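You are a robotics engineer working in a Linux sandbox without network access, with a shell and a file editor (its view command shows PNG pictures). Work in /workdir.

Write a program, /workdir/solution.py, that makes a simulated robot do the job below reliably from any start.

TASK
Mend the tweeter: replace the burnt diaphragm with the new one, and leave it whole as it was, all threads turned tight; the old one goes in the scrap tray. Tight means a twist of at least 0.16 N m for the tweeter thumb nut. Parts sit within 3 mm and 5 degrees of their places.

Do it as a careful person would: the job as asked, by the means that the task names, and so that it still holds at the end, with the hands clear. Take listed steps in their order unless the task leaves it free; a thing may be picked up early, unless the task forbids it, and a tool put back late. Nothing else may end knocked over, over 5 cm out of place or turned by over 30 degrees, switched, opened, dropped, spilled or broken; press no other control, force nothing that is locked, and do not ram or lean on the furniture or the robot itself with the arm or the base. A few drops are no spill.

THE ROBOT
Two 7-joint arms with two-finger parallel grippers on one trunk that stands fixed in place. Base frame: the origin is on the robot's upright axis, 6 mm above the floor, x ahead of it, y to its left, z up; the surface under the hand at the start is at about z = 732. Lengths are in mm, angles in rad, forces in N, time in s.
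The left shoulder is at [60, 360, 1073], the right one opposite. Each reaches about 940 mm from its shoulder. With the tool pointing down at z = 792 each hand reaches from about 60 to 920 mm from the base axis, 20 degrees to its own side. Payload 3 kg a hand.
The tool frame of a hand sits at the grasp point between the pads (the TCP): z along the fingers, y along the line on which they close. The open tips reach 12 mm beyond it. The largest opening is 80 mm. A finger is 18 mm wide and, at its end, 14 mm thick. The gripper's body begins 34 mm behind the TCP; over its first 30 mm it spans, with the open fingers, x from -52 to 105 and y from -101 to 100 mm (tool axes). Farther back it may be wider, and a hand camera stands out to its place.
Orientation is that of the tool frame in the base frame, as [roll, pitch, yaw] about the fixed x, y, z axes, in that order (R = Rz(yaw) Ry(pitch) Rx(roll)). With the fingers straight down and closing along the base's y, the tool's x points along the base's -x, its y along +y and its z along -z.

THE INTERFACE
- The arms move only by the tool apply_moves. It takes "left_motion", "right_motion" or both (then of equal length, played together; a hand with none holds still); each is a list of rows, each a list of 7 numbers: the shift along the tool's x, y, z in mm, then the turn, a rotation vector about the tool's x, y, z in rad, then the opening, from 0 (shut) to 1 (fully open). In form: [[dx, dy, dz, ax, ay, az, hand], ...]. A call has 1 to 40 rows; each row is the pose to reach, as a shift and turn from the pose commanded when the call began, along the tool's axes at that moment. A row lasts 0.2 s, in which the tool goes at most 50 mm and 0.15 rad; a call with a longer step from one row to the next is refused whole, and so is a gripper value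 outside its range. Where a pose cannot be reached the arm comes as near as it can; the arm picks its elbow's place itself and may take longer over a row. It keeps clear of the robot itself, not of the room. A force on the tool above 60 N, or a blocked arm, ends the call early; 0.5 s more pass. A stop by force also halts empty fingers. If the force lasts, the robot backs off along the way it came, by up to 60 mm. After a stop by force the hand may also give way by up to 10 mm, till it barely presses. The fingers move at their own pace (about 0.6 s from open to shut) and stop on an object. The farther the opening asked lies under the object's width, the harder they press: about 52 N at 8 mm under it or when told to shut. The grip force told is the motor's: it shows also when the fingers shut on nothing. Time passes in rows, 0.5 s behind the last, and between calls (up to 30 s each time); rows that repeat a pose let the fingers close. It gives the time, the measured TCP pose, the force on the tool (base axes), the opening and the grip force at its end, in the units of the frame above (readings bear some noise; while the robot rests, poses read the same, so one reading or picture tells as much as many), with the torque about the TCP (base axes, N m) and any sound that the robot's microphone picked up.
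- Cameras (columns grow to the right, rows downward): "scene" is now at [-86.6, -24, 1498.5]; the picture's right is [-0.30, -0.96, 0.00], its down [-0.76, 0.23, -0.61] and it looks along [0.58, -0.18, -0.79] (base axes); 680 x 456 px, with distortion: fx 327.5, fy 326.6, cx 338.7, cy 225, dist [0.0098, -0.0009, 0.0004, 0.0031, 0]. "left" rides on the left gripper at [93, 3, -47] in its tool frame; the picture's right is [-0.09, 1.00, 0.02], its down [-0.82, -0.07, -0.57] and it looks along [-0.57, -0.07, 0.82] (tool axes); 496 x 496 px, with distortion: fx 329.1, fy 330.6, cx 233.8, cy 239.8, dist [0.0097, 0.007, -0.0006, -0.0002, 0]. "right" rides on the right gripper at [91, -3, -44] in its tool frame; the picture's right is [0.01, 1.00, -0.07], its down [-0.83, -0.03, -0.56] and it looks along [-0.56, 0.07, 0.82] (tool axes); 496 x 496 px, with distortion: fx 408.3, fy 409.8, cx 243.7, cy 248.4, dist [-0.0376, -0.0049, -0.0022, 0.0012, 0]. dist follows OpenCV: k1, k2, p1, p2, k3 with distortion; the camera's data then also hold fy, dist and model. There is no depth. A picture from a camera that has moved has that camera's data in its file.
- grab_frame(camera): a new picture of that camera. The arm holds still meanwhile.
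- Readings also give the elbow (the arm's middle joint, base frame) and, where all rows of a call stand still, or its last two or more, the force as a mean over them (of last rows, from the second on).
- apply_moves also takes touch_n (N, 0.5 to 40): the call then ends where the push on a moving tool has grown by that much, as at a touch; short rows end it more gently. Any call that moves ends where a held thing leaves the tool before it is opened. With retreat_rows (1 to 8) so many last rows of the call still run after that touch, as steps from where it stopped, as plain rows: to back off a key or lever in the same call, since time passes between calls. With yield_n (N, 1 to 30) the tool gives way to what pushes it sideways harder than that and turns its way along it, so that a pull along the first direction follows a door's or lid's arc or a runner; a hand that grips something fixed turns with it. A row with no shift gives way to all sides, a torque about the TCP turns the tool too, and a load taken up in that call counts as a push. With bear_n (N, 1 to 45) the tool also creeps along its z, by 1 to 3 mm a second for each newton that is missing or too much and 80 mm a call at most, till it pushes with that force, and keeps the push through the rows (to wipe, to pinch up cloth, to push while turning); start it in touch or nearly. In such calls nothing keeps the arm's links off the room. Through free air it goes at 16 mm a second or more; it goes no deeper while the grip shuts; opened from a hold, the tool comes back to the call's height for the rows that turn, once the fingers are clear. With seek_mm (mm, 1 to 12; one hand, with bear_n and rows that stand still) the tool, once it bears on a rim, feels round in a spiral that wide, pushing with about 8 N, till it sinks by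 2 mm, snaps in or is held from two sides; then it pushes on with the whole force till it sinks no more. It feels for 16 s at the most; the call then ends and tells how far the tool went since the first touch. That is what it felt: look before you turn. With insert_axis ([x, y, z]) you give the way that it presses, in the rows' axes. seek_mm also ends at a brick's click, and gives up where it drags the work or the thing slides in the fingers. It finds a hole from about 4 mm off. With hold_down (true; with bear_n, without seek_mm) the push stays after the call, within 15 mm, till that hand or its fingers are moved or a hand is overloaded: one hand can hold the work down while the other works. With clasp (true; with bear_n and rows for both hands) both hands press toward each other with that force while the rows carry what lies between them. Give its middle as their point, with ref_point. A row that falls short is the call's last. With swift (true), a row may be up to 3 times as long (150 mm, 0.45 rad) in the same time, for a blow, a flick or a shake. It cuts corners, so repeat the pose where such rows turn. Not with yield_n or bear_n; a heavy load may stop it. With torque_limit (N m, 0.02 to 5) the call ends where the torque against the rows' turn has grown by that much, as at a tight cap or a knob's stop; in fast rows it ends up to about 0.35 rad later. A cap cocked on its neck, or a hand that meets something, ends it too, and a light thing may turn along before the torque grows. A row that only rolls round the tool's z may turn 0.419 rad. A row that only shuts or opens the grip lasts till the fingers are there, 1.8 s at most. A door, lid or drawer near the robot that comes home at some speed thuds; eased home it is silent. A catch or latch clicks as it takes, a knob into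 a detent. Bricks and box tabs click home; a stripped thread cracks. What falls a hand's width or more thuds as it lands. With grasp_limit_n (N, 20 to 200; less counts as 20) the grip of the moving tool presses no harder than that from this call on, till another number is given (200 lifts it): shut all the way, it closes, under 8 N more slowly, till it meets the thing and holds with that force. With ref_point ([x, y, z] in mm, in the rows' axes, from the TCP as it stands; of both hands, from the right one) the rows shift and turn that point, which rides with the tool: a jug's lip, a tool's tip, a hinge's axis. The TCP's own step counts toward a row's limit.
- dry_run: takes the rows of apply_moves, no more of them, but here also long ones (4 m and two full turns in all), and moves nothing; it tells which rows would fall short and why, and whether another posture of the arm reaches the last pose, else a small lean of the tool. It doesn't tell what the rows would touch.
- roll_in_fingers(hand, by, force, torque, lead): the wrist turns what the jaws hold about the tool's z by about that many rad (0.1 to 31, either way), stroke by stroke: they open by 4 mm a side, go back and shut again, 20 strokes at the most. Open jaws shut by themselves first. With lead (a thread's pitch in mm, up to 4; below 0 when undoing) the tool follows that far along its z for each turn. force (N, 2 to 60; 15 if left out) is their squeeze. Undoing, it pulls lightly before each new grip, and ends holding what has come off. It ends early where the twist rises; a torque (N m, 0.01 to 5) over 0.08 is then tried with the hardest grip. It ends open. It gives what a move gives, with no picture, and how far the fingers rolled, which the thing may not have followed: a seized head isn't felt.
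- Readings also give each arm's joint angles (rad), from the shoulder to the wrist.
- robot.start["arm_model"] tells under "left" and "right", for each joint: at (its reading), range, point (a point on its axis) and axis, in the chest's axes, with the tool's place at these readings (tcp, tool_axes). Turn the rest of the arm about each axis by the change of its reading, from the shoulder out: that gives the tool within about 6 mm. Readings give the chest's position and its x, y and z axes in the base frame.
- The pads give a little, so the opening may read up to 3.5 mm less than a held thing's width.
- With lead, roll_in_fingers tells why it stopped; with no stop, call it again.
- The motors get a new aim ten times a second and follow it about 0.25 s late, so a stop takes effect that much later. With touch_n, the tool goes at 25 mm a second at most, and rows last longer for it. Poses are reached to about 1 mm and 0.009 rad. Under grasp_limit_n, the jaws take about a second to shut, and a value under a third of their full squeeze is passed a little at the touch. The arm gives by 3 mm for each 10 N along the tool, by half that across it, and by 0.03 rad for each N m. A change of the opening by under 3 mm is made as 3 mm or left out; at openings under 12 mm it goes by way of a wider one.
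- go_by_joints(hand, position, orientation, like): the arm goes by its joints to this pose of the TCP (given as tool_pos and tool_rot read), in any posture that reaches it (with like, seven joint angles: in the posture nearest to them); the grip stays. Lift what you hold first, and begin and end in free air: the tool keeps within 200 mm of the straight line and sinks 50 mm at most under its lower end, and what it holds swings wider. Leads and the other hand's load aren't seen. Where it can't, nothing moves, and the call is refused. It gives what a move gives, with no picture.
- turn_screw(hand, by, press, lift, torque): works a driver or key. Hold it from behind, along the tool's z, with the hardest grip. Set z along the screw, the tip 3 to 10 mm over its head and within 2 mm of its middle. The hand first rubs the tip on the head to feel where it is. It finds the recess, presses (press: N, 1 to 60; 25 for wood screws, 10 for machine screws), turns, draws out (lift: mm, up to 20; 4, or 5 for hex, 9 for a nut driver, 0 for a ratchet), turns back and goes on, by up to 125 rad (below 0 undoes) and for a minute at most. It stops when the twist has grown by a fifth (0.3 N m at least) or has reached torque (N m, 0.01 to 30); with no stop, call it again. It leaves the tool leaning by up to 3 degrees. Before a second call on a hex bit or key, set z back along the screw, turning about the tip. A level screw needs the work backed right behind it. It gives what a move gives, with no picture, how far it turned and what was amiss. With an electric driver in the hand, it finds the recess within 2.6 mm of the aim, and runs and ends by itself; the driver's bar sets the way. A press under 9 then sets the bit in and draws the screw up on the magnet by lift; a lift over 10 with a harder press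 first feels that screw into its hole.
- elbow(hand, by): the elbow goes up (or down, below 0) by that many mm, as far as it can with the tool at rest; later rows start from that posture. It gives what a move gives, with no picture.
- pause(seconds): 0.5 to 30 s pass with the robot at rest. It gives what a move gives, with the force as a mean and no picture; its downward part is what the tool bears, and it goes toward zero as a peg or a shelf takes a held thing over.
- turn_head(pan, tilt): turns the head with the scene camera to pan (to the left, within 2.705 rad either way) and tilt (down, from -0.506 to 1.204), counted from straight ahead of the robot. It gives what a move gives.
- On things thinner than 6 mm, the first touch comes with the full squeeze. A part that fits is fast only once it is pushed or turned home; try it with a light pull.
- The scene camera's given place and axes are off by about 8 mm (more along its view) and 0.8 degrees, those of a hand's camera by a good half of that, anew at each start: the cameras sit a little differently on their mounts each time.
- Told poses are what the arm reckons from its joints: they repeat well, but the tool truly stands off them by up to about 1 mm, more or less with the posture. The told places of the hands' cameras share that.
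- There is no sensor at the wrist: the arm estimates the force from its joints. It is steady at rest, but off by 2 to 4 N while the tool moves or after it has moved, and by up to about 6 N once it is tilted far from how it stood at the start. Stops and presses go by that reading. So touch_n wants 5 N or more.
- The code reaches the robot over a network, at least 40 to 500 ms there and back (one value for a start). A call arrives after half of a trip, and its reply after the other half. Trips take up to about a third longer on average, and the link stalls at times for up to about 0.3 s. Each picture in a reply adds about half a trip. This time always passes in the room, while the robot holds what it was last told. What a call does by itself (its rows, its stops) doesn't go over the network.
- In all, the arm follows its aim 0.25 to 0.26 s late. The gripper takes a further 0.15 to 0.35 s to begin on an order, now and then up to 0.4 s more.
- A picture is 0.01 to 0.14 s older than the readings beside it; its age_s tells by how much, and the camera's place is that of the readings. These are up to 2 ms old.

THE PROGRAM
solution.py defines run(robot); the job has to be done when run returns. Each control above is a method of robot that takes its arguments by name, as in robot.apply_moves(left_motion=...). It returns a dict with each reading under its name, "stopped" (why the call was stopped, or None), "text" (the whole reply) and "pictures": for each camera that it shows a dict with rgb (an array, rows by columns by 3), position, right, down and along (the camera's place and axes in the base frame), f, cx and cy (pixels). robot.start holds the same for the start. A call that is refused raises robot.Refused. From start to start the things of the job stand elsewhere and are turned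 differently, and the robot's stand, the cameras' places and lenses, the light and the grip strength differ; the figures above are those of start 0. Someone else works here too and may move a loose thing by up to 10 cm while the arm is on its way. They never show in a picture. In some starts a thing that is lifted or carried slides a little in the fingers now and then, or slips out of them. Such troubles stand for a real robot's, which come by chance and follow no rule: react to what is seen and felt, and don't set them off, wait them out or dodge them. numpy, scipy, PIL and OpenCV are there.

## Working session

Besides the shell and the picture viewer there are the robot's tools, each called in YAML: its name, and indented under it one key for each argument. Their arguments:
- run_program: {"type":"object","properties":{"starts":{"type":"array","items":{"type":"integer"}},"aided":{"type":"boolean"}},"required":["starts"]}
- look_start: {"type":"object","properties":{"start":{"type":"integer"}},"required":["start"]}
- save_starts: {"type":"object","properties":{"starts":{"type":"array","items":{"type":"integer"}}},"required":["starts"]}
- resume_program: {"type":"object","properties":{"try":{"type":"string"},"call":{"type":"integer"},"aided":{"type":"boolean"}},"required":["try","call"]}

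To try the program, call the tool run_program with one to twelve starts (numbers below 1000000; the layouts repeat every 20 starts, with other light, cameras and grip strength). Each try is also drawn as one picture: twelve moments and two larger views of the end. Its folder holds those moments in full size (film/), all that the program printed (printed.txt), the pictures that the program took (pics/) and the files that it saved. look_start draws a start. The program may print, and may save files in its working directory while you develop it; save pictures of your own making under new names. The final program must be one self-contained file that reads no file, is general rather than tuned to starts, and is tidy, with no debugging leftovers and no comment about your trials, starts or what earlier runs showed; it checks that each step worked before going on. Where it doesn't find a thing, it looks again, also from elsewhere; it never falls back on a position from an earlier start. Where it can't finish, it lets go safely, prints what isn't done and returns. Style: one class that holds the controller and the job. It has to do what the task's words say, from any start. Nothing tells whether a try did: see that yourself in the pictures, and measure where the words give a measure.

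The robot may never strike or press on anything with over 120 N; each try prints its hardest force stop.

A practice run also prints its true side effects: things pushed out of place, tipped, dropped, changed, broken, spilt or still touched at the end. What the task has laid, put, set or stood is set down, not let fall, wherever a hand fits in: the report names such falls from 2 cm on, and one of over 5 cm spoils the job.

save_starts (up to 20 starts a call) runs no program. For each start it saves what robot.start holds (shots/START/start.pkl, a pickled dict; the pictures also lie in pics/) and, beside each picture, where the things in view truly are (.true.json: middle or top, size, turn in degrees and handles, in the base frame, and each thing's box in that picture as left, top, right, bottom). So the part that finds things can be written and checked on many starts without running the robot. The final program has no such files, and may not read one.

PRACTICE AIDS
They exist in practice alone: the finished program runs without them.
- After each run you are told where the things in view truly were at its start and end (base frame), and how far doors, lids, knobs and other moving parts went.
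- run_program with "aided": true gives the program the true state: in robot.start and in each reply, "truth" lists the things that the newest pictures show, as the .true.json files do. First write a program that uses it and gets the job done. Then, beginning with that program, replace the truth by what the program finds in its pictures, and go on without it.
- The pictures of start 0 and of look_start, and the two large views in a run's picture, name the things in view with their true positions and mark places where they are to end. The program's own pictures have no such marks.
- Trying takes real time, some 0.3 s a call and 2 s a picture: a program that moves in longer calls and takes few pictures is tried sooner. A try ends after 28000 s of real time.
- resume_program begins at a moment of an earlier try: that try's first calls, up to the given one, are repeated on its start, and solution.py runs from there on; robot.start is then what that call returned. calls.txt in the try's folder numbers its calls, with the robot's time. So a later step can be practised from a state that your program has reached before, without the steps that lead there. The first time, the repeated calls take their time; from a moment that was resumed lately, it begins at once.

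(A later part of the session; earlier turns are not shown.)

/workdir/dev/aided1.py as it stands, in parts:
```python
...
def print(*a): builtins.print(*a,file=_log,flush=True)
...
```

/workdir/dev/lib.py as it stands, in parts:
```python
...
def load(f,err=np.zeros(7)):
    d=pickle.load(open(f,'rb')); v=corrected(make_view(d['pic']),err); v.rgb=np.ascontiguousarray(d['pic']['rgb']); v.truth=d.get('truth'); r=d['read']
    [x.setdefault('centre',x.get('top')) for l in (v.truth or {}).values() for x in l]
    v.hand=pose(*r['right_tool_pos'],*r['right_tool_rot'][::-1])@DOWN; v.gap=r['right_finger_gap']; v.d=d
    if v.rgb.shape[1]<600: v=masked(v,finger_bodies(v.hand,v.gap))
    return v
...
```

```bash
cd /workdir && sed -n 620,905p src/e_job.py
```

```text
        stands = tilt(at) < 0.1 and tilt(goal) < 0.3 and self.spot(name, self.look(), pose(*at[:3, 3], heading(at)))
        if not stands and not self.inspect(name, at[:2, 3]):
            raise Setback(f"the {name} did not stay where it was put")

    def park(self):
        """Set the held part down on a place of the mat that is seen to be free."""
        for _ in range(5):
            self.travel(self.parking_pose())
            view = self.look()
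            goal = self.parking_pose()
            marked = from_above(view, np.maximum.reduce(list(view.paints.values())) * view.clear, self.bench + 10) > 0.7
            marked &= away_from(goal[:2, 3]) < self.width(self.held.name) / 2 + 25
            if marked.sum() > 3:
                self.mat &= ~marked
            elif apart(goal, self.hand) < 25:
                self.set_down(goal)
                return
        raise Setback(f"there is no free place for the {self.held.name}")

    def take_off(self, name):
        self.take(name)
        self.park()

    def scrap(self, name):
        """Lay a part in the tray, with the fingers along the tray's diagonal."""
        def over_tray():
            tray = self.loose["tray"]
            first = easy_yaw(tray, heading(tray) + np.pi / 4, np.pi / 2)
            return self.roomiest([self.carrying_to(tray[:3, 3] + [0, 0, TRAY_FLOOR], first + turn)
                                  for turn in (0, -np.pi / 2, np.pi / 2)], [0, 1, 1], 0, name)

        if name in self.lost:
            self.hunt(name)
        if self.lies_in_tray(name):
            return
        if "tray" not in self.loose:
            self.hunt("tray")
        self.take(name)
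        self.hover("tray", over_tray)
        self.set_down(over_tray())
        if not self.lies_in_tray(name):
            raise Setback(f"the {name} is not in the tray")

    def lies_in_tray(self, name):
        if not {name, "tray"} <= self.loose.keys():
            return False
        self.spot("tray", self.look(), self.loose["tray"])
        corners = np.vstack(bodies(name, inv(self.loose["tray"]) @ self.loose[name], self.scale))
        return np.abs(corners[:, :2]).max() < TRAY_HALF + 5 and corners[:, 2].max() < TRAY_RIM

    def put_on(self, name):
        """Set a part on its seat, or a nut on its stud, feeling for the way in where it does not drop in."""
        def seated():
            yaw = heading(self.seat_grasp(name, STROKE / 2 * (name in NUTS)))
            goal = self.carrying_to((self.magnet @ self.seat(name))[:3, 3], yaw)
            askew = wrapped(heading(self.magnet) - heading(goal @ self.held.pose), np.pi) if name == "cover" else 0
            return self.magnet @ pose(yaw=askew) @ inv(self.magnet) @ goal

        if name in self.fitted and self.sits_well(name):
            return
        self.take(name)
        entry, rest = GRASPS[kind_of(name)].entry * self.scale, GRASPS[kind_of(name)].rest * self.scale
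        self.hover("magnet", seated)
        self.sink(seated(), entry + 16)
        self.check_unmoved("magnet")
        if tilt(self.held.pose) > 0.2:
            raise Setback(f"the {name} has swung in the fingers")
        goal = seated()
        self.move(pose(z=entry + 4) @ goal, 3, touch_n=TOUCH)
        short = self.feel_down(goal, 6)
        if short > rest:
            self.play([pose()] * 3, bear_n=8, seek_mm=3.5)
            short = self.hand[2, 3] - goal[2, 3]
        if short > rest + 1.5:
            self.park()
            raise Setback(f"the {name} did not go on")
        self.let_go()
        self.fitted[name] = self.seat(name, short if name in NUTS else 0)
        if name not in NUTS and not self.sits_well(name):
            raise Setback(f"the {name} does not sit as it should")

    def sits_well(self, name):
        self.hover(name, lambda: self.seat_grasp(name))
        return self.seen.shares[name] > 0.6 and apart(self.seen.parts[name], self.seat(name)) < 1.5

    # ------------------------------------------------------------------------ the nuts
    def watch_nut(self, nut):
        """With the nut in the fingers, measure its height on the stud; gives how far the tweeter has turned."""
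        before, seen = self.magnet, self.see_tweeter(self.look(0.5), self.magnet, nut=nut)
        if not seen or abs(self.gap - self.width(nut)) > 4:
            raise Setback(f"the fingers lost the {nut}")
        if seen.shares[nut] > 0.5:
            self.fitted[nut] = self.seat(nut, seen.parts[nut][2, 3] - EAR * self.scale)
        x, y = (self.hand - seen.pose)[:2, 3] * NUTS[nut]       # where the neck hides the nut, the hand tells its place
        self.magnet = seen.pose if seen.shares[nut] > 0.8 else pose(*seen.pose[:3, 3], np.arctan2(y, x))
        return wrapped(heading(self.magnet) - heading(before))

    def strokes(self, nut, sense, count, force):
        """At a nut on its stud: open, turn back, grip and turn, up to three times; with a count of 0, only grip.

        The hand is first centred on the nut again, or the strokes would shove the tweeter about.
        """
        self.let_go()
        self.turn_back()
        if norm(self.hand[:3, 3] - self.seat_grasp(nut)[:3, 3]) > 5 or tilt(self.hand) > 0.025:
            self.reach(nut, 8, -sense * STROKE / 2)
        start = inv(self.hand) @ self.seat_grasp(nut, -sense * STROKE / 2)
        shift, back = start[:3, 3] * [0.8, 0.8, 1], heading(start)
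        poses = [pose(*shift, yaw) for yaw in np.linspace(0, back, int(abs(back) / 0.41) + 2)]
        openings = [self.opening] * len(poses)
        ahead = [poses[-1] @ pose(yaw=yaw) for yaw in np.linspace(0, sense * STROKE, 5)]
        rows = max(10 * count - 5, 1)
        poses += ((ahead + ahead[::-1]) * 3)[:rows]
        openings += (([0] * 5 + [self.opening] * 5) * 3)[:rows]
        self.play(poses, openings, grasp_limit_n=force)

    def twist_firmly(self, nut, sense, steps, force):
        """Turn a nut step by step with a hard grip, pressing down so that the tweeter stays.

        Ends early where the twist grows, the tweeter turns along or the fingers slide down onto the cover.
        Gives the twist, as the drop of the reading when the fingers open, and whether the tweeter turned.
        """
        self.strokes(nut, sense, 0, force)
        self.play([pose(z=-3), pose(z=-6)])
        depth = 6 + np.clip((self.press * self.squeeze - self.push) / STIFFNESS, 0, 8)
        self.play([pose(z=(6 - depth) * share) for share in (0.5, 1)])
        idle, level, turned = max(sense * self.twist, 0), self.hand[2, 3], 0.0
        for _ in range(steps):
            self.play([pose(yaw=sense * STROKE * row / 30) for row in range(1, 6)])
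            turned += sense * self.watch_nut(nut)
            loaded, dragged, slid = self.twist, turned > 0.06, self.hand[2, 3] < level - 3
            if idle - sense * loaded > 1.5 * TIGHT or dragged or slid:
                break
        self.play([pose(z=depth * share) for share in (0.5, 1, 1)], [0, 0, self.gap + 9])
        self.press = np.clip(self.press + 0.12 * (int(dragged) - int(slid)), 0.25, 0.62)
        return SimpleNamespace(twist=0 if slid else sense * (self.twist - loaded), dragged=dragged)

    def comes_off(self, nut):
        """Pull lightly at the gripped nut; if it is free, lift it off its stud."""
        below = (self.magnet @ self.fitted[nut])[2, 3] - self.hand[2, 3]
        if self.move(pose(z=10) @ self.hand, 1.5, touch_n=TOUCH):
            self.play([pose(z=self.push / STIFFNESS)])
            return False
        self.lift(nut, self.hand @ pose(z=below))
        return True

    def unscrew(self, nut):
        """Undo a nut till it climbs no more and comes off.  One that sits high may only need a tug or two."""
        if self.rise_of(nut) > 4:
            self.strokes(nut, UNDO, 0, 40)
            if any(self.comes_off(nut) for _ in range(3)):
                return
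        if all(self.twist_firmly(nut, UNDO, 2, 200).dragged for _ in range(3)):
            raise Setback(f"the {nut} is stuck")
        for _ in range(18):
            before = self.rise_of(nut)
            self.strokes(nut, UNDO, 3, 40)
            self.watch_nut(nut)
            if 4 < self.rise_of(nut) < before + 0.45 and self.comes_off(nut):
                return
        raise Setback(f"the {nut} does not come off")

    def screw_on(self, nut):
        """Put a nut on its stud, run it down with a light grip till it is nearly home, and tighten it."""
        if nut not in self.fitted:
            self.put_on(nut)
        self.strokes(nut, DO_UP, 0, 20)
        self.watch_nut(nut)
        rises = [self.rise_of(nut)]
        while rises[-1] > 1.7:
            if len(rises) > 4 and rises[-1] > rises[-4] - 0.4:
                if rises[-1] < 4:
                    break
                self.take_off(nut)
                raise Setback(f"the {nut} does not take the thread")
            self.strokes(nut, DO_UP, min(int((rises[-1] - 1.4) / 0.27), 3), 20)
            if DO_UP * self.watch_nut(nut) > 0.08:
                break
            rises.append(self.rise_of(nut))
        self.tighten(nut)

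    def tighten(self, nut):
        """Turn a nut home.  One reading of the twist is rough, so several in a row must add up to a clear surplus."""
        twists = []
        for _ in range(30):
            twists.append(self.twist_firmly(nut, DO_UP, 2 if twists else 6, 50 + 3 * len(twists)).twist)
            surplus = sum(twists) - TIGHT * len(twists)
            if surplus > 0.35 and len(twists) > 1:
                print(f"The {nut} is tight, at {np.mean(twists):.2f} N m.")
                return
            if surplus < 0:
                twists = []
        raise Setback(f"the {nut} does not get tight")

    def turn_back(self):
        """Where the tweeter has gone far along with a nut, slide it back by its neck."""
        if apart(self.magnet, self.home) > 25 or abs(heading(inv(self.home) @ self.magnet)) > 0.25:
            self.reach("cover")
            self.close_on("cover")
            self.move(self.home @ inv(self.magnet) @ self.hand, 1.5)
            self.let_go()
            self.magnet = self.home

    # ------------------------------------------------------------------------ the job
    def clear_left_hand(self):
        start = self.robot.start
        way = np.array([400, 380, 1100]) - start["left_tool_pos"]
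        way = Rotation.from_euler("xyz", start["left_tool_rot"]).inv().apply(way)
        self.robot.apply_moves(left_motion=[[*(way * share).tolist(), 0, 0, 0, 1]
                                            for share in np.linspace(0, 1, int(norm(way) / 40) + 2)])

    def find_mat(self):
        """Find the work mat with the head camera, turning the head if it does not show."""
        for pan in (-0.3, -0.7, 0.2, -0.3):
            self.mat = bare_mat([make_view(self.robot.grab_frame(camera="scene")["pictures"]["scene"])], self.bench)
            if self.mat.sum() * CELL ** 2 > 250 ** 2:
                return
            self.robot.turn_head(pan=pan, tilt=1.0)
        raise Setback("the work mat was not found")

    def survey(self):
        """Find the things on the mat, and calibrate the hand camera."""
        for sideways in (False, True):
            views = [self.snap() for _ in self.sweep(sideways)]
            if any(self.calibrate(place) for _, place in self.likely_places(views, "tweeter")[:2]):
                break
        else:
            raise Setback("the tweeter was not found")
        views = [corrected(view, self.lens) for view in views]
        self.mat = bare_mat(views, self.bench)
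        for name in ("tray", "new diaphragm"):
            self.spot_anywhere(name, views)
        for name, at in [("magnet", self.magnet), *self.loose.items()]:
            self.mat |= away_from(at[:3, 3]) < (40 if name == "new diaphragm" else 75)
        self.mat = ndimage.binary_fill_holes(self.mat)

    def finish(self):
        """See that the tweeter stands where it stood, and is whole."""
        self.turn_back()
        if not self.sits_well("cover") or any(self.seen.shares[nut] < 0.4 or self.rise_of(nut) > 3 for nut in NUTS):
            raise Setback("the tweeter does not look whole")

    def attempt(self, step, *names):
        """Do a step; after a setback take it up again, a few times."""
        for _ in range(10):
            try:
                return step(*names)
            except Setback as trouble:
                print(f"Trying again, as {trouble}.")
                with suppress(Setback):
                    if not self.held:
                        self.let_go()
                    self.rise()
        return step(*names)

    def withdraw(self):
        """Set down whatever is still held, and take the hand clear."""
        with suppress(Setback, self.robot.Refused):
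            if self.held:
                self.park()
        with suppress(Setback, self.robot.Refused):
            if self.held:
                self.move(pose(z=self.bench + 12 - self.hand[2, 3]) @ self.hand, 2, touch_n=TOUCH)
            self.let_go()
            self.rise(80)

    def run(self):
        steps = [("find the mat", self.find_mat), ("find the tweeter", self.survey),
                 *((f"take off the {name}", self.take_off, name) for name in (*NUTS, "cover")),
                 ("scrap the old diaphragm", self.scrap, "old diaphragm"),
                 *((f"put on the {name}", self.put_on, name) for name in ("new diaphragm", "cover")),
                 *((f"screw the {nut} tight", self.screw_on, nut) for nut in NUTS),
                 ("check the tweeter", self.finish)]
        try:
            self.clear_left_hand()
            while steps:
                self.attempt(*steps[0][1:])
                del steps[0]
            print("The tweeter is mended.")
        except (Setback, self.robot.Refused) as trouble:
            print(f"Gave up, as {trouble}. Not done: {', '.join(step[0] for step in steps)}.")
        self.withdraw()


def run(robot):
    TweeterRepair(robot).run()
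```

```bash
cd /workdir && cat src/c_vision.py
```

```text
# ---------------------------------------------------------------------------- poses
def pose(x=0.0, y=0.0, z=0.0, yaw=0.0, pitch=0.0, roll=0.0):
    out = np.eye(4)
    out[:3, :3] = Rotation.from_euler("xyz", [roll, pitch, yaw]).as_matrix()
    out[:3, 3] = x, y, z
    return out


def carried(by, points):
    """The points of a frame, seen from outside of it."""
    return np.asarray(points, float) @ by[:3, :3].T + by[:3, 3]


def heading(of):
    return np.arctan2(of[1, 0], of[0, 0])


def tilt(of):
    return np.arccos(np.clip(of[2, 2], -1, 1))


def apart(one, other):
    """The level distance between two poses."""
    return norm(one[:2, 3] - other[:2, 3])


def wrapped(angle, period=2 * np.pi):
    return (angle + period / 2) % period - period / 2


def lattice(xs, ys, zs):
    return np.stack(np.meshgrid(xs, ys, zs, indexing="ij"), axis=-1).reshape(-1, 3)


def spokes(count, first=0.0):
    angles = first + np.arange(count) * 2 * np.pi / count
    return np.stack([np.cos(angles), np.sin(angles), 0 * angles], axis=1)


# ---------------------------------------------------------------------------- pictures
def ramp(values, low, high):
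    return np.clip((values - low) / (high - low), 0, 1)


def make_view(picture, zoom=1.0):
    """A picture with its camera, its maps of colour and its maps of edges."""
    u, _, vt = np.linalg.svd(np.array([picture["right"], picture["down"], picture["along"]], float).T)
    camera = pose(*picture["position"])
    camera[:3, :3] = u @ vt
    rgb = cv2.resize(np.asarray(picture["rgb"], np.float32), None, fx=zoom, fy=zoom, interpolation=cv2.INTER_AREA)
    logs = np.log(cv2.GaussianBlur(rgb, (0, 0), 0.8) + 6)
    red, blue = logs[..., 0] - logs[..., 1], logs[..., 2] - logs[..., 1]
    yellow = ramp(-blue, 0.35, 0.6) * ramp(red, -0.2, -0.08) * ramp(-red, -0.65, -0.45)
    paints = {"cover": ramp(blue - red, 0.2, 0.4) * ramp(blue, 0.04, 0.14), "nut": yellow, "tray": yellow,
              "diaphragm": ramp(red, 0.25, 0.5) * ramp(blue + red, 0.0, 0.25)}
    tone = cv2.GaussianBlur(16 * np.sqrt(rgb + 4), (0, 0), 0.7)
    dy, dx = np.gradient(tone, axis=(0, 1))
    tensor = np.stack([dx * dx - dy * dy, 2 * dx * dy, dx * dx + dy * dy], axis=-1).sum(axis=2)
    return SimpleNamespace(
        camera=camera, logs=logs, paints=paints, tone=tone,
        grain=cv2.GaussianBlur(tensor[..., :2] / (tensor[..., 2:] + 25), (0, 0), 1.5),
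        focal=zoom * np.array([picture["f"], picture.get("fy", picture["f"])]),
        centre=zoom * np.array([picture["cx"] + 0.5, picture["cy"] + 0.5]) - 0.5,
        dist=np.array(picture.get("dist", np.zeros(5)), float),
        clear=np.pad(np.ones((rgb.shape[0] - 6, rgb.shape[1] - 6), np.float32), 3))


def corrected(view, errors):
    """The view with the errors of its camera's pose (six numbers) and focal length (a share) put right."""
    return SimpleNamespace(**{**vars(view), "camera": view.camera @ pose(*errors[:6]),
                              "focal": view.focal * (1 + errors[6])})


def project(view, points):
    local = (np.asarray(points, float) - view.camera[:3, 3]) @ view.camera[:3, :3]
    depth = np.maximum(local[..., 2], 1.0)
    x, y = local[..., 0] / depth, local[..., 1] / depth
    r2 = np.minimum(x * x + y * y, 2.5)
    k1, k2, p1, p2, k3 = view.dist
    radial = 1 + r2 * (k1 + r2 * (k2 + r2 * k3)) + 2 * np.clip(p1 * y + p2 * x, -0.1, 0.1)
    return np.stack([x * radial + p2 * r2, y * radial + p1 * r2], axis=-1) * view.focal + view.centre


def sample(image, pixels):
    """The image at these pixels, zero outside of it."""
    flat = np.clip(pixels.reshape(-1, 2), -9, 9999).astype(np.float32)
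    table = np.pad(flat, ((0, 1024 - len(flat) % 1024), (0, 0))).reshape(-1, 1024, 2)
    values = cv2.remap(image, table, None, cv2.INTER_LINEAR)
    return values.reshape(-1, *image.shape[2:])[:len(flat)].reshape(*pixels.shape[:-1], *image.shape[2:])


def masked(view, blocks):
    """The view without the pixels that these convex bodies (lists of corners) cover."""
    clear = view.clear.copy()
    for corners in blocks:
        hull = cv2.convexHull(project(view, corners).astype(np.int32))
        cv2.fillConvexPoly(clear, hull, 0)
        cv2.polylines(clear, [hull], True, 0, 7)
    return SimpleNamespace(**{**vars(view), "clear": clear})


def finger_bodies(hand, gap):
    return [carried(hand, [(x, side * (gap / 2 + y), z) for z, *ys in levels for y in ys for x in (-10, 10)])
            for side in (-1, 1) for levels in (((-10, 0, 15), (10, 0, 18)), ((10, 0, 18), (28, 4, 30)))]


def bodies(name, at, scale):
    """A thing as convex bodies."""
    if name == "tray":
        return [carried(at, lattice([-TRAY_HALF, TRAY_HALF], [-TRAY_HALF, TRAY_HALF], [0, TRAY_RIM]))]
    return [carried(at, np.vstack([spokes(16) * part.radius + [part.x, 0, z] for z in (part.low, part.high)]) * scale)
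            for part in SHAPES[kind_of(name)]]


# ---------------------------------------------------------------------------- fitting shapes
# A scene is a list of (name of a shape, its pose); "others" is one whose shapes only stand in the way.
NO_SHIFT = np.zeros((1, 3))


def unhidden(points, eye, scene, scale):
    """Which of the points no drum of the scene hides from the eye."""
    seen = np.ones(len(points), bool)
    for name, at in scene:
        back = inv(at)
        start = carried(back, points) / scale
        way = carried(back, eye) / scale - start
        way /= norm(way, axis=1, keepdims=True)
        level = way[:, 0] ** 2 + way[:, 1] ** 2 + 1e-12
        for part in SHAPES[kind_of(name)]:
            off = start[:, :2] - [part.x, 0]
            middle = -(off * way[:, :2]).sum(axis=1) / level
            half = np.sqrt(np.maximum(middle ** 2 - ((off ** 2).sum(axis=1) - part.radius ** 2) / level, 0))
            ends = (np.array([[part.low], [part.high]]) - start[:, 2]) / (way[:, 2] + 1e-12)
            enter = np.maximum(np.maximum(middle - half, ends.min(axis=0)), 0)
            seen &= np.minimum(middle + half, ends.max(axis=0)) - enter < 0.7
    return seen


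def outline(view, scene, index, scale):
    """Points on the visible edges of one shape (in its own frame), and the edges' normals in the picture."""
    name, at = scene[index]
    eye = carried(inv(at), view.camera[:3, 3]) / scale
    points, tangents = [], []
    for part in SHAPES[kind_of(name)]:
        for mark, radius, z in (("t", part.radius, part.high), ("b", part.radius, part.low),
                                ("h", part.bore, part.high), ("h", part.bore, part.low)):
            if mark in part.edges:
                rays = spokes(int(10 + 2 * radius), -heading(at))
                points.append(rays * radius + [part.x, 0, z])
                tangents.append(np.cross([0, 0, 1], rays))
        away = np.hypot(eye[0] - part.x, eye[1])
        if "s" in part.edges and away > 1.3 * part.radius:
            heights = np.arange(part.low + 1, part.high - 0.5, 1.3)[:, None] * [0, 0, 1]
            for side in (-1, 1):
                angle = np.arctan2(eye[1], eye[0] - part.x) + side * np.arccos(part.radius / away)
                points.append(heights + [part.x + part.radius * np.cos(angle), part.radius * np.sin(angle), 0])
                tangents.append(0 * heights + [0, 0, 1])
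    points, tangents = np.vstack(points), np.vstack(tangents)
    world = carried(at, points * scale)
    along = project(view, carried(at, (points + 0.1 * tangents) * scale)) - project(view, world)
    normals = along[:, ::-1] * [1, -1] / (norm(along, axis=1, keepdims=True) + 1e-9)
    seen = unhidden(world, view.camera[:3, 3], scene, scale)
    return points[seen], normals[seen]


def nearest_edges(view, pixels, normals, reach):
    """For each pixel the distance along its normal to the likeliest edge, and how sure that edge is."""
    steps = np.arange(-reach - 1, reach + 1.01, 0.5)
    line = pixels[:, None] + steps[:, None] * normals[:, None]
    aside = (normals[:, ::-1] * [1, -1])[:, None]
    tones = sum(sample(view.tone, line + shift * aside) for shift in (-1, 0, 1)) / 3
    slope = norm(tones[:, 2:] - tones[:, :-2], axis=2)
    before, here, after = slope[:, :-2], slope[:, 1:-1], slope[:, 2:]
    merit = np.sqrt(here) * (here >= before) * (here > after) * np.exp(-0.7 * (steps[2:-2] / reach) ** 2)
    best = np.arange(len(pixels)), merit.argmax(axis=1)
    a, b, c = before[best], here[best], after[best]
    distance = steps[2:-2][best[1]] + 0.25 * np.clip((c - a) / np.maximum(2 * b - a - c, 1e-6), -1, 1)
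    return distance, ramp(b, 2.5, 9.0) * (merit[best] > 0)


def fit(views, build, spread, others=()):
    """Adjust the numbers of build(numbers) -> (scene, scale), from zero on, till its edges lie on the views'.

    spread tells how large each number may be.  Gives the numbers and, for each shape, the share
    of its edges that was found.
    """
    numbers = np.zeros(len(spread))
    steps = np.diag(spread)[np.flatnonzero(spread)]

    def misses(values):
        scene, scale = build(values)
        return np.concatenate([((project(view, carried(scene[index][1], points * scale)) - goals) * normals).sum(axis=1)
                               for view, index, points, normals, goals in lines])

    for reach in (7, 4, 3, 2):
        scene, scale = build(numbers)
        lines, marks = [], []
        for view, index in product(views, range(len(scene))):
            points, normals = outline(view, [*scene, *others], index, scale)
            pixels = project(view, carried(scene[index][1], points * scale))
            distance, sure = nearest_edges(view, pixels, normals, reach)
            lines.append((view, index, points, normals, pixels + distance[:, None] * normals))
            marks.append([sure, sample(view.clear, pixels) > 0.99, np.full(len(points), index)])
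        sure, shown, owner = np.hstack(marks)
        miss = misses(numbers)
        slopes = np.array([(misses(numbers + 1e-3 * step) - miss) / 1e-3 for step in steps])
        for _ in range(4):
            weighted = slopes * sure * shown / (1 + (miss / (0.3 * reach)) ** 2) / 2
            numbers -= steps.T @ np.linalg.solve(weighted @ slopes.T + np.eye(len(steps)),
                                                 weighted @ miss + steps @ numbers / (steps ** 2).sum(axis=1))
            miss = misses(numbers)
    owned = shown * (owner == np.arange(len(scene))[:, None])
    return numbers, owned @ ((sure > 0.05) & (np.abs(miss) < 1.4)) / np.maximum(owned.sum(axis=1), 20 * len(views))


def skin(view, scene, index, scale):
    """The visible painted points of one shape, in the base frame."""
    name, at = scene[index]
    rings = [np.empty((0, 3))]
    for part in SHAPES[kind_of(name)]:
        if part.painted:
            rays = spokes(int(8 + part.radius), -heading(at))
            rings += [rays * (part.radius - 2.5) + [part.x, 0, z] for z in (part.low, part.high)]
            rings.append(rays * part.radius + [part.x, 0, (part.low + part.high) / 2])
    world = carried(at, np.vstack(rings) * scale)
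    return world[unhidden(world, view.camera[:3, 3], scene, scale)]


def painted_share(view, scene, index, scale, shifts=NO_SHIFT):
    """The share of one shape that shows its own colour, for each shift of it."""
    pixels = project(view, skin(view, scene, index, scale) + shifts[:, None])
    if not pixels.size:
        return np.zeros(len(shifts))
    paint, clear = sample(view.paints[kind_of(scene[index][0])], pixels), sample(view.clear, pixels)
    return (paint * clear).sum(axis=1) / np.maximum(clear.sum(axis=1), 0.4 * clear.shape[1])


def likeness(view, scene, scale, shifts=NO_SHIFT, others=()):
    """How well edges and colours agree with the view, for each shift of the scene."""
    edges, colours = [], []
    for index, (_, at) in enumerate(scene):
        points, normals = outline(view, [*scene, *others], index, scale)
        pixels = project(view, carried(at, points * scale) + shifts[:, None])
        doubled = np.stack([normals[:, 0] ** 2 - normals[:, 1] ** 2, 2 * normals.prod(axis=1)], axis=1)
        edges.append((sample(view.grain, pixels) * doubled).sum(axis=2) * sample(view.clear, pixels))
        colours.append(painted_share(view, [*scene, *others], index, scale, shifts))
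    edges = np.hstack(edges)
    return edges.sum(axis=1) / max(edges.shape[1], 50) + 0.4 * np.mean(colours, axis=0)


def placed(parts, at):
    return [(name, at @ within) for name, within in parts.items()]


def search(view, parts, guess, scale, reach, swing=0.0):
    """The likeliest pose of a group of shapes within reach and swing of the guess, and its likeness."""
    steps = np.arange(-reach, reach + 0.1, 1.5)
    grid = lattice(steps, steps, [0.0]) @ guess[:3, :3].T
    shifted = pose(*grid[likeness(view, placed(parts, guess), scale, grid).argmax()]) @ guess
    turns = np.linspace(-swing, swing, 2 * int(swing / 0.04) + 1)
    merits = [likeness(view, placed(parts, shifted @ pose(yaw=turn)), scale)[0] - 0.003 * abs(turn) for turn in turns]
    return shifted @ pose(yaw=turns[np.argmax(merits)]), max(merits)


def locate(views, name, middles, scale, others):
    """The pose of a part that lies in any way with its middle near one of these points, or None."""
    foot = pose(z=-BULKS[kind_of(name)].middle * scale)

    def merit(at, shifts=NO_SHIFT):
        return sum(likeness(view, [(name, at @ foot)], scale, shifts, others) for view in views)

    def refined(at):
        if name == "cover":
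            at = max((at @ pose(yaw=spin) for spin in np.arange(0, np.pi, 0.08)), key=merit)
        numbers, shares = fit(views, lambda n: ([(name, at @ pose(*n) @ foot)], scale),
                              [3, 3, 3, 0.1 * (name == "cover"), 0.15, 0.15], others)
        return merit(at @ pose(*numbers))[0], shares[0], at @ pose(*numbers)

    trials, centre = [], middles.mean(axis=0)
    for roll in np.linspace(0, np.pi, 13):
        for yaw in np.linspace(0, 2 * np.pi, int(22 * np.sin(roll)) + 1, endpoint=False):
            merits = merit(pose(*centre, yaw, 0, roll), middles - centre)
            trials.append((merits.max(), 0, pose(*middles[merits.argmax()], yaw, 0, roll)))
    for kept in (12, 8, 3, 1):
        trials = [refined(at) for _, _, at in sorted(trials, key=lambda trial: -trial[0])[:kept]]
    _, share, at = trials[0]
    paint = np.median([painted_share(view, [(name, at @ foot), *others], 0, scale) for view in views])
    return at @ foot if share > 0.6 and paint > 0.3 else None


def shiny_side(views, at, scale):
    """Of a diaphragm's face that the views show best: whether it is the top of this pose, and whether it is bright."""
    middle = at @ pose(z=BULKS["diaphragm"].middle * scale)
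    eyes = [carried(inv(middle), view.camera[:3, 3]) for view in views]
    view, eye = max(zip(views, eyes), key=lambda pair: abs(pair[1][2]) / norm(pair[1]))
    face = middle @ pose(z=np.sign(eye[2]) * BULKS["diaphragm"].middle * scale)
    dome, rim = (np.median(sample(view.logs, project(view, carried(face, spokes(24) * radius * scale))), axis=0)
                 for radius in (7, 21))
    return eye[2] > 0, dome[1] > rim[0] - 0.6


def whole_tweeter(view, guess, swing):
    """The whole tweeter's pose and scale as they seem in an uncalibrated view, or None."""
    def parts(scale, rises=(0, 0)):
        nuts = {nut: pose(x * scale, 0, EAR * scale + rise) for (nut, x), rise in zip(NUTS.items(), rises)}
        return {"magnet": pose(), "cover": pose(), **nuts}

    def refined(at, scale):
        at, _ = search(view, parts(scale), at, scale, 1.5, swing)
        numbers, shares = fit([view], lambda n: (placed(parts(scale + n[4], n[5:]), at @ pose(*n[:4])), scale + n[4]),
                              [3, 3, 0, 0.1, 0.05, 1, 1])
        return shares.mean(), at @ pose(*numbers[:4]), scale + numbers[4]

    scales = np.geomspace(0.84, 1.58, 25)
    places, merits = zip(*(search(view, {"magnet": pose(), "cover": pose()}, guess, scale, 27) for scale in scales))
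    peaks = np.flatnonzero(merits == ndimage.maximum_filter1d(merits, 5))
    share, at, scale = max((refined(places[peak], scales[peak]) for peak in peaks), key=lambda trial: trial[0])
    return (at, scale) if share > 0.6 else None
```

```bash
cd /workdir && ls runs/033_start164 runs/033_start164/pics | head -30; ls runs/033_start164/pics | wc -l; sed -n 215,290p runs/033_start164/calls.txt | cut -c1-200; cat dev/mont.py; cat dev/lib.py | head -50
```

```text
runs/033_start164:
calls.txt
film
film.png
pics
printed.txt
solution.py

runs/033_start164/pics:
000_left.json
000_left.png
000_right.json
000_right.png
000_scene.json
000_scene.png
002_scene.json
002_scene.png
004_right.json
004_right.png
006_right.json
006_right.png
009_right.json
009_right.png
011_right.json
011_right.png
015_right.json
015_right.png
019_right.json
019_right.png
022_right.json
392
215 455.6 s grab_frame
216 456.9 s apply_moves
217 457.1 s grab_frame
218 458.8 s apply_moves
219 460.6 s apply_moves
220 462.3 s apply_moves
221 463.8 s apply_moves
222 464.0 s grab_frame
223 465.3 s apply_moves
224 465.6 s grab_frame
225 468.0 s apply_moves
226 468.2 s grab_frame
227 471.4 s apply_moves
228 473.2 s apply_moves
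229 474.7 s apply_moves
230 474.9 s grab_frame
231 476.6 s apply_moves
232 478.4 s apply_moves
233 480.1 s apply_moves
234 481.8 s apply_moves
235 482.0 s grab_frame
236 483.3 s apply_moves
237 483.5 s grab_frame
238 486.0 s apply_moves
239 486.2 s grab_frame
240 489.4 s apply_moves
241 491.1 s apply_moves
242 493.4 s apply_moves
243 493.6 s grab_frame
244 495.1 s apply_moves
245 496.4 s go_by_joints
246 498.9 s apply_moves
247 500.6 s apply_moves
248 502.1 s apply_moves
249 502.4 s grab_frame
250 503.8 s apply_moves
251 504.0 s grab_frame
252 505.7 s apply_moves
253 506.0 s grab_frame
254 508.4 s apply_moves
255 510.1 s apply_moves
256 511.8 s apply_moves
257 512.0 s grab_frame
258 513.3 s apply_moves
259 513.5 s grab_frame
260 515.2 s apply_moves
261 516.9 s apply_moves
262 518.8 s apply_moves
263 520.4 s apply_moves
264 520.6 s grab_frame
265 521.9 s apply_moves
266 522.1 s grab_frame
267 524.6 s apply_moves
268 524.8 s grab_frame
269 527.9 s apply_moves
270 529.7 s apply_moves
271 531.2 s apply_moves
272 531.4 s grab_frame
273 532.9 s apply_moves
274 534.1 s go_by_joints
275 536.0 s apply_moves
276 537.7 s apply_moves
277 539.3 s apply_moves
278 539.5 s grab_frame
279 540.8 s apply_moves
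280 541.0 s grab_frame
281 542.7 s apply_moves
282 542.9 s grab_frame
283 545.3 s apply_moves
284 547.2 s apply_moves
285 548.8 s apply_moves
286 549.0 s grab_frame
287 550.5 s apply_moves
288 552.2 s apply_moves
289 554.1 s apply_moves
290 555.6 s apply_moves
import sys,pickle,numpy as np,cv2
from PIL import Image
out=sys.argv[1]; cols=int(sys.argv[2]); sc=float(sys.argv[3]); ims=[]
for f in sys.argv[4:]:
    im=pickle.load(open(f,'rb'))['pic']['rgb'] if f.endswith('pkl') else np.array(Image.open(f).convert('RGB'))
    im=cv2.resize(np.ascontiguousarray(im),None,fx=sc,fy=sc,interpolation=cv2.INTER_CUBIC if sc>1 else cv2.INTER_AREA)
    cv2.putText(im,f.split('/')[-1],(4,14),0,0.5,(255,255,0),1)
    ims.append(im)
H=max(i.shape[0] for i in ims);W=max(i.shape[1] for i in ims)
ims=[np.pad(i,((0,H-i.shape[0]),(0,W-i.shape[1]),(0,0))) for i in ims]
while len(ims)%cols: ims.append(ims[0]*0)
Image.fromarray(np.vstack([np.hstack(ims[i:i+cols]) for i in range(0,len(ims),cols)])).save(out)
import pickle,glob,sys,os,time
from PIL import Image
for f in sorted(glob.glob('/workdir/src/[a-e]_*.py')): exec(open(f).read())
np.set_printoptions(precision=2, suppress=True, linewidth=200)
DOWN=np.diag([-1.,1,-1,1])
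def load(f,err=np.zeros(7)):
    d=pickle.load(open(f,'rb')); v=corrected(make_view(d['pic']),err); v.rgb=np.ascontiguousarray(d['pic']['rgb']); v.truth=d.get('truth'); r=d['read']
    [x.setdefault('centre',x.get('top')) for l in (v.truth or {}).values() for x in l]
    v.hand=pose(*r['right_tool_pos'],*r['right_tool_rot'][::-1])@DOWN; v.gap=r['right_finger_gap']; v.d=d
    if v.rgb.shape[1]<600: v=masked(v,finger_bodies(v.hand,v.gap))
    return v
def draw(v,scene,scale,S=600,full=False):
    U=[project(v,carried(at,outline(v,scene,i,scale)[0]*scale)) for i,(n,at) in enumerate(scene)]
    A=np.vstack(U); c=(A.min(0)+A.max(0))/2; h=(A.max(0)-A.min(0)).max()/2+10; box=(c[0]-h,c[1]-h,2*h)
    if full: box=(0,0,496)
    k=S/box[2]; M=np.array([[k,0,-box[0]*k],[0,k,-box[1]*k]])
    im=cv2.warpAffine(v.rgb,M,(S,S),flags=cv2.INTER_CUBIC); im=(255*(im/255.)**0.65).astype(np.uint8)
    cl=cv2.warpAffine(v.clear,M,(S,S)); im[(cl>.3)&(cl<.7)]=(0,255,255)
    for q in A: cv2.circle(im,(int((q[0]-box[0])*k*16),int((q[1]-box[1])*k*16)),12,(255,0,255),-1,cv2.LINE_AA,4)
    return im
def sheet(ims,cols,f='/workdir/pics/a.png'):
    ims=list(ims)
    while len(ims)%cols: ims.append(ims[0]*0)
    Image.fromarray(np.vstack([np.hstack(ims[i:i+cols]) for i in range(0,len(ims),cols)])).save(f)
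```

View /workdir/runs/033_start167/film.png

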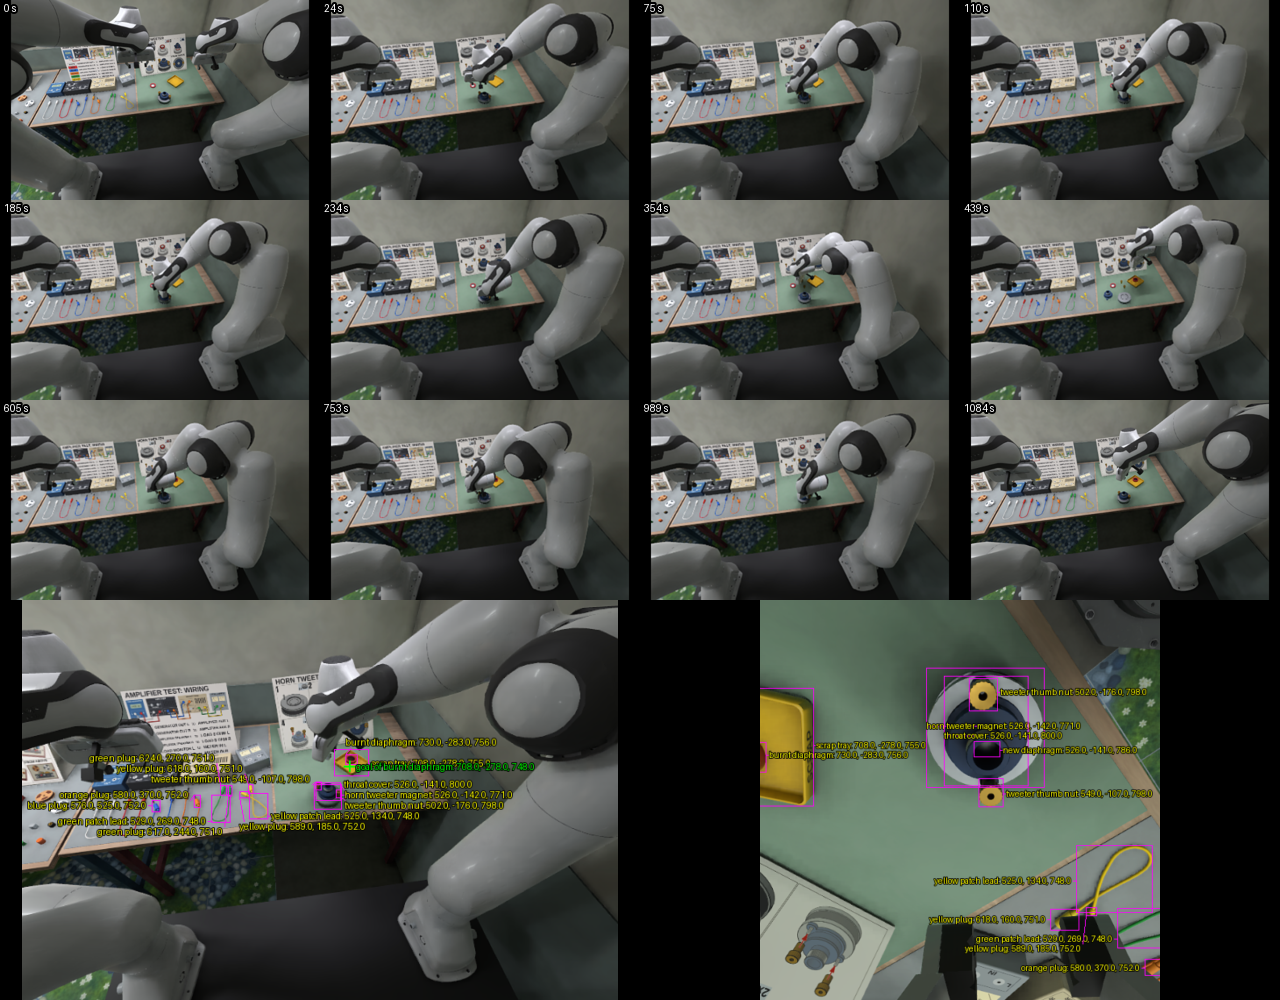

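```bash
cd /workdir && sed -n 185,222p runs/033_start164/calls.txt | tr '\n' ';'; echo; sed -n 185,250p runs/033_start167/calls.txt | tr '\n' ';'; ls runs/033_start164/pics | grep png | tr '\n' ' ' | cut -c1-1500; cat runs/033_start164/pics/215_right.json
```

```text
185 418.3 s apply_moves;186 420.1 s apply_moves;187 421.6 s apply_moves;188 421.8 s grab_frame;189 423.5 s apply_moves;190 425.2 s apply_moves;191 427.1 s apply_moves;192 428.6 s apply_moves;193 428.8 s grab_frame;194 430.1 s apply_moves;195 430.4 s grab_frame;196 432.1 s apply_moves;197 432.3 s grab_frame;198 434.8 s apply_moves;199 436.5 s apply_moves;200 438.1 s apply_moves;201 438.3 s grab_frame;202 439.8 s apply_moves;203 441.1 s go_by_joints;204 442.9 s apply_moves;205 444.6 s apply_moves;206 446.1 s apply_moves;207 446.3 s grab_frame;208 447.6 s apply_moves;209 447.8 s grab_frame;210 449.6 s apply_moves;211 449.8 s grab_frame;212 452.1 s apply_moves;213 453.9 s apply_moves;214 455.4 s apply_moves;215 455.6 s grab_frame;216 456.9 s apply_moves;217 457.1 s grab_frame;218 458.8 s apply_moves;219 460.6 s apply_moves;220 462.3 s apply_moves;221 463.8 s apply_moves;222 464.0 s grab_frame;
185 438.7 s apply_moves;186 440.5 s apply_moves;187 442.0 s apply_moves;188 442.3 s grab_frame;189 444.3 s apply_moves;190 446.0 s apply_moves;191 446.3 s grab_frame;192 448.4 s apply_moves;193 450.2 s apply_moves;194 450.6 s grab_frame;195 454.8 s grab_frame;196 456.8 s go_by_joints;197 458.7 s apply_moves;198 460.4 s apply_moves;199 460.7 s grab_frame;200 462.6 s apply_moves;201 464.5 s apply_moves;202 465.7 s apply_moves;203 466.0 s grab_frame;204 469.8 s apply_moves;205 471.6 s apply_moves;206 471.9 s grab_frame;207 473.5 s apply_moves;208 475.4 s apply_moves;209 477.3 s apply_moves;210 478.6 s apply_moves;211 478.9 s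 grab_frame;212 480.3 s apply_moves;213 481.8 s apply_moves;214 482.2 s grab_frame;215 484.2 s apply_moves;216 487.9 s apply_moves;217 489.5 s apply_moves;218 491.5 s apply_moves;219 492.6 s apply_moves;220 494.3 s go_by_joints;221 495.4 s apply_moves;222 495.8 s grab_frame;223 498.1 s apply_moves;224 498.4 s grab_frame;225 500.5 s apply_moves;226 502.3 s apply_moves;227 502.7 s grab_frame;228 506.5 s apply_moves;229 508.7 s apply_moves;230 509.1 s grab_frame;231 512.0 s apply_moves;232 513.9 s apply_moves;233 516.0 s apply_moves;234 517.6 s apply_moves;235 517.9 s grab_frame;236 519.4 s apply_moves;237 521.0 s go_by_joints;238 522.2 s apply_moves;239 522.6 s grab_frame;240 524.6 s apply_moves;241 533.2 s apply_moves;242 534.8 s apply_moves;243 536.7 s apply_moves;244 537.8 s apply_moves;245 538.2 s grab_frame;246 540.5 s apply_moves;247 542.4 s apply_moves;248 544.2 s apply_moves;249 544.6 s grab_frame;250 546.6 s apply_moves;000_left.png 000_right.png 000_scene.png 002_scene.png 004_right.png 006_right.png 009_right.png 011_right.png 015_right.png 019_right.png 022_right.png 031_right.png 035_right.png 041_right.png 046_right.png 054_right.png 056_right.png 061_right.png 065_right.png 069_right.png 073_right.png 077_right.png 081_right.png 085_right.png 089_right.png 091_right.png 098_right.png 107_right.png 111_right.png 115_right.png 121_right.png 124_right.png 127_right.png 131_right.png 135_right.png 139_right.png 142_right.png 146_right.png 150_right.png 153_right.png 155_right.png 160_right.png 169_right.png 172_right.png 175_right.png 178_right.png 184_right.png 192_right.png 195_right.png 199_right.png 202_right.png 207_right.png 214_right.png 216_right.png 218_right.png 222_right.png 227_right.png 229_right.png 231_right.png 236_right.png 242_right.png 244_right.png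 246_right.png 250_right.png 252_right.png 258_right.png 260_right.png 262_right.png 266_right.png 271_right.png 274_right.png 276_right.png 280_right.png 286_right.png 288_right.png 290_right.png 295_right.png 297_right.png 302_right.png 304_right.png 306_right.png 310_right.png 317_right.png 319_right.png 321_right.png 325_right.png 330_right.png 332_right.png 334_right.png 339_right.png 341_right.png 347_right.png 349_right.png 351_right.png 355_right.png 360_right.png 362_right.png 365_right.png 369_right.png 374_right.png 376_right.png 378_right.png 382_right.png 384_right.png 391_right.png 393_right.png 395_right.png 399cat: runs/033_start164/pics/215_right.json: No such file or directory
```

```bash
cd /workdir/dev && cat > pl.py <<'E'
import sys,glob,json,os,numpy as np
def piclist(run):
    d=glob.glob('/workdir/runs/%s'%run)[0]
    calls=[l.split() for l in open(d+'/calls.txt') if 'grab_frame' in l]
    pics=sorted([f for f in glob.glob(d+'/pics/*.png') if not os.path.basename(f).startswith('000')],key=lambda f:int(os.path.basename(f).split('_')[0]))
    assert len(calls)==len(pics),(len(calls),len(pics))
    return [(int(c[0]),float(c[1]),p,json.load(open(p[:-4]+'.json'))) for c,p in zip(calls,pics)]
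if __name__=='__main__':
    for c,t,p,j in piclist(sys.argv[1]):
        if int(sys.argv[2])<=c<=int(sys.argv[3]): print(c,t,os.path.basename(p),np.round(j['position']),np.round(j['along'],2))
E
cat ../runs/033_start164/pics/214_right.json; echo; python pl.py 033_start164 150 225;  python pl.py 033_start167 150 210
```

```text
{"position": [410.4, -298.9, 1155.7], "right": [-0.0576, 0.9972, 0.0479], "down": [0.9391, 0.0379, 0.3417], "along": [0.3389, 0.0646, -0.9386], "f": 336.3, "cx": 252.5, "cy": 242.1, "fy": 336.7, "dist": [0.0233, -0.0039, -0.0008, 0.0006, 0], "model": "radial", "age_s": 0.019}
152 370.2 184_right.png [ 412. -294.  944.] [ 0.22  0.52 -0.82]
160 385.0 192_right.png [ 410. -293.  958.] [ 0.23  0.52 -0.82]
163 388.6 195_right.png [ 524. -113.  957.] [ 0.48  0.29 -0.82]
166 391.9 199_right.png [ 523. -115.  888.] [ 0.48  0.3  -0.83]
169 397.9 202_right.png [ 523. -114.  852.] [ 0.49  0.28 -0.83]
174 404.3 207_right.png [ 629. -348.  851.] [-0.09  0.56 -0.83]
180 412.5 214_right.png [ 410. -299. 1156.] [ 0.34  0.06 -0.94]
182 414.0 216_right.png [ 411. -240. 1155.] [ 0.34  0.07 -0.94]
184 415.9 218_right.png [ 411.  -90. 1156.] [ 0.34  0.07 -0.94]
188 421.8 222_right.png [ 631. -349.  850.] [-0.09  0.56 -0.82]
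193 428.8 227_right.png [ 411. -298. 1157.] [ 0.34  0.06 -0.94]
195 430.4 229_right.png [ 410. -241. 1155.] [ 0.34  0.07 -0.94]
197 432.3 231_right.png [ 410.  -91. 1155.] [ 0.34  0.07 -0.94]
201 438.3 236_right.png [ 631. -350.  852.] [-0.09  0.55 -0.83]
207 446.3 242_right.png [ 411. -299. 1155.] [ 0.34  0.06 -0.94]
209 447.8 244_right.png [ 411. -240. 1156.] [ 0.33  0.07 -0.94]
211 449.8 246_right.png [ 411.  -91. 1155.] [ 0.34  0.07 -0.94]
215 455.6 250_right.png [ 632. -350.  852.] [-0.1   0.55 -0.83]
217 457.1 252_right.png [ 633. -348.  852.] [-0.1   0.55 -0.83]
222 464.0 258_right.png [ 409. -298. 1155.] [ 0.34  0.07 -0.94]
224 465.6 260_right.png [ 410. -241. 1155.] [ 0.33  0.07 -0.94]
154 384.6 184_right.png [ 563. -110.  936.] [ 0.22  0.47 -0.85]
162 400.4 193_right.png [ 563. -111.  955.] [ 0.21  0.48 -0.85]
165 404.5 196_right.png [ 475. -220.  955.] [ 0.35  0.38 -0.85]
168 408.4 199_right.png [ 476. -222.  881.] [ 0.35  0.39 -0.85]
171 414.6 202_right.png [ 476. -221.  847.] [ 0.34  0.39 -0.86]
176 421.5 208_right.png [ 700. -367.  850.] [ 0.14  0.5  -0.85]
184 436.6 216_right.png [ 700. -367.  954.] [ 0.14  0.5  -0.85]
188 442.3 221_right.png [ 610. -247. 1000.] [ 0.46 -0.25 -0.85]
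191 446.3 224_right.png [ 642. -359. 1000.] [ 0.4   0.34 -0.85]
194 450.6 227_right.png [ 758. -370. 1000.] [-0.17  0.49 -0.86]
195 454.8 228_right.png [ 758. -370. 1000.] [-0.17  0.49 -0.86]
199 460.7 232_right.png [ 647. -154.  954.] [ 0.31  0.42 -0.85]
203 466.0 237_right.png [ 647. -154.  849.] [ 0.31  0.42 -0.85]
206 471.9 240_right.png [ 648. -154.  813.] [ 0.3   0.42 -0.86]
```

```bash
cd /workdir/dev && A=../runs/033_start164/pics; B=../runs/033_start167/pics; python mont.py ../pics/a.png 3 0.9 $A/202_right.png $A/207_right.png $A/250_right.png $B/202_right.png $B/208_right.png $B/216_right.png; sed -n 170,185p ../runs/033_start167/calls.txt
```

```text
170 414.2 s apply_moves
171 414.6 s grab_frame
172 416.3 s apply_moves
173 417.6 s apply_moves
174 419.6 s apply_moves
175 421.2 s apply_moves
176 421.5 s grab_frame
177 423.0 s apply_moves
178 424.1 s apply_moves
179 426.9 s apply_moves
180 431.6 s apply_moves
181 433.1 s apply_moves
182 434.9 s apply_moves
183 436.2 s apply_moves
184 436.6 s grab_frame
185 438.7 s apply_moves
```

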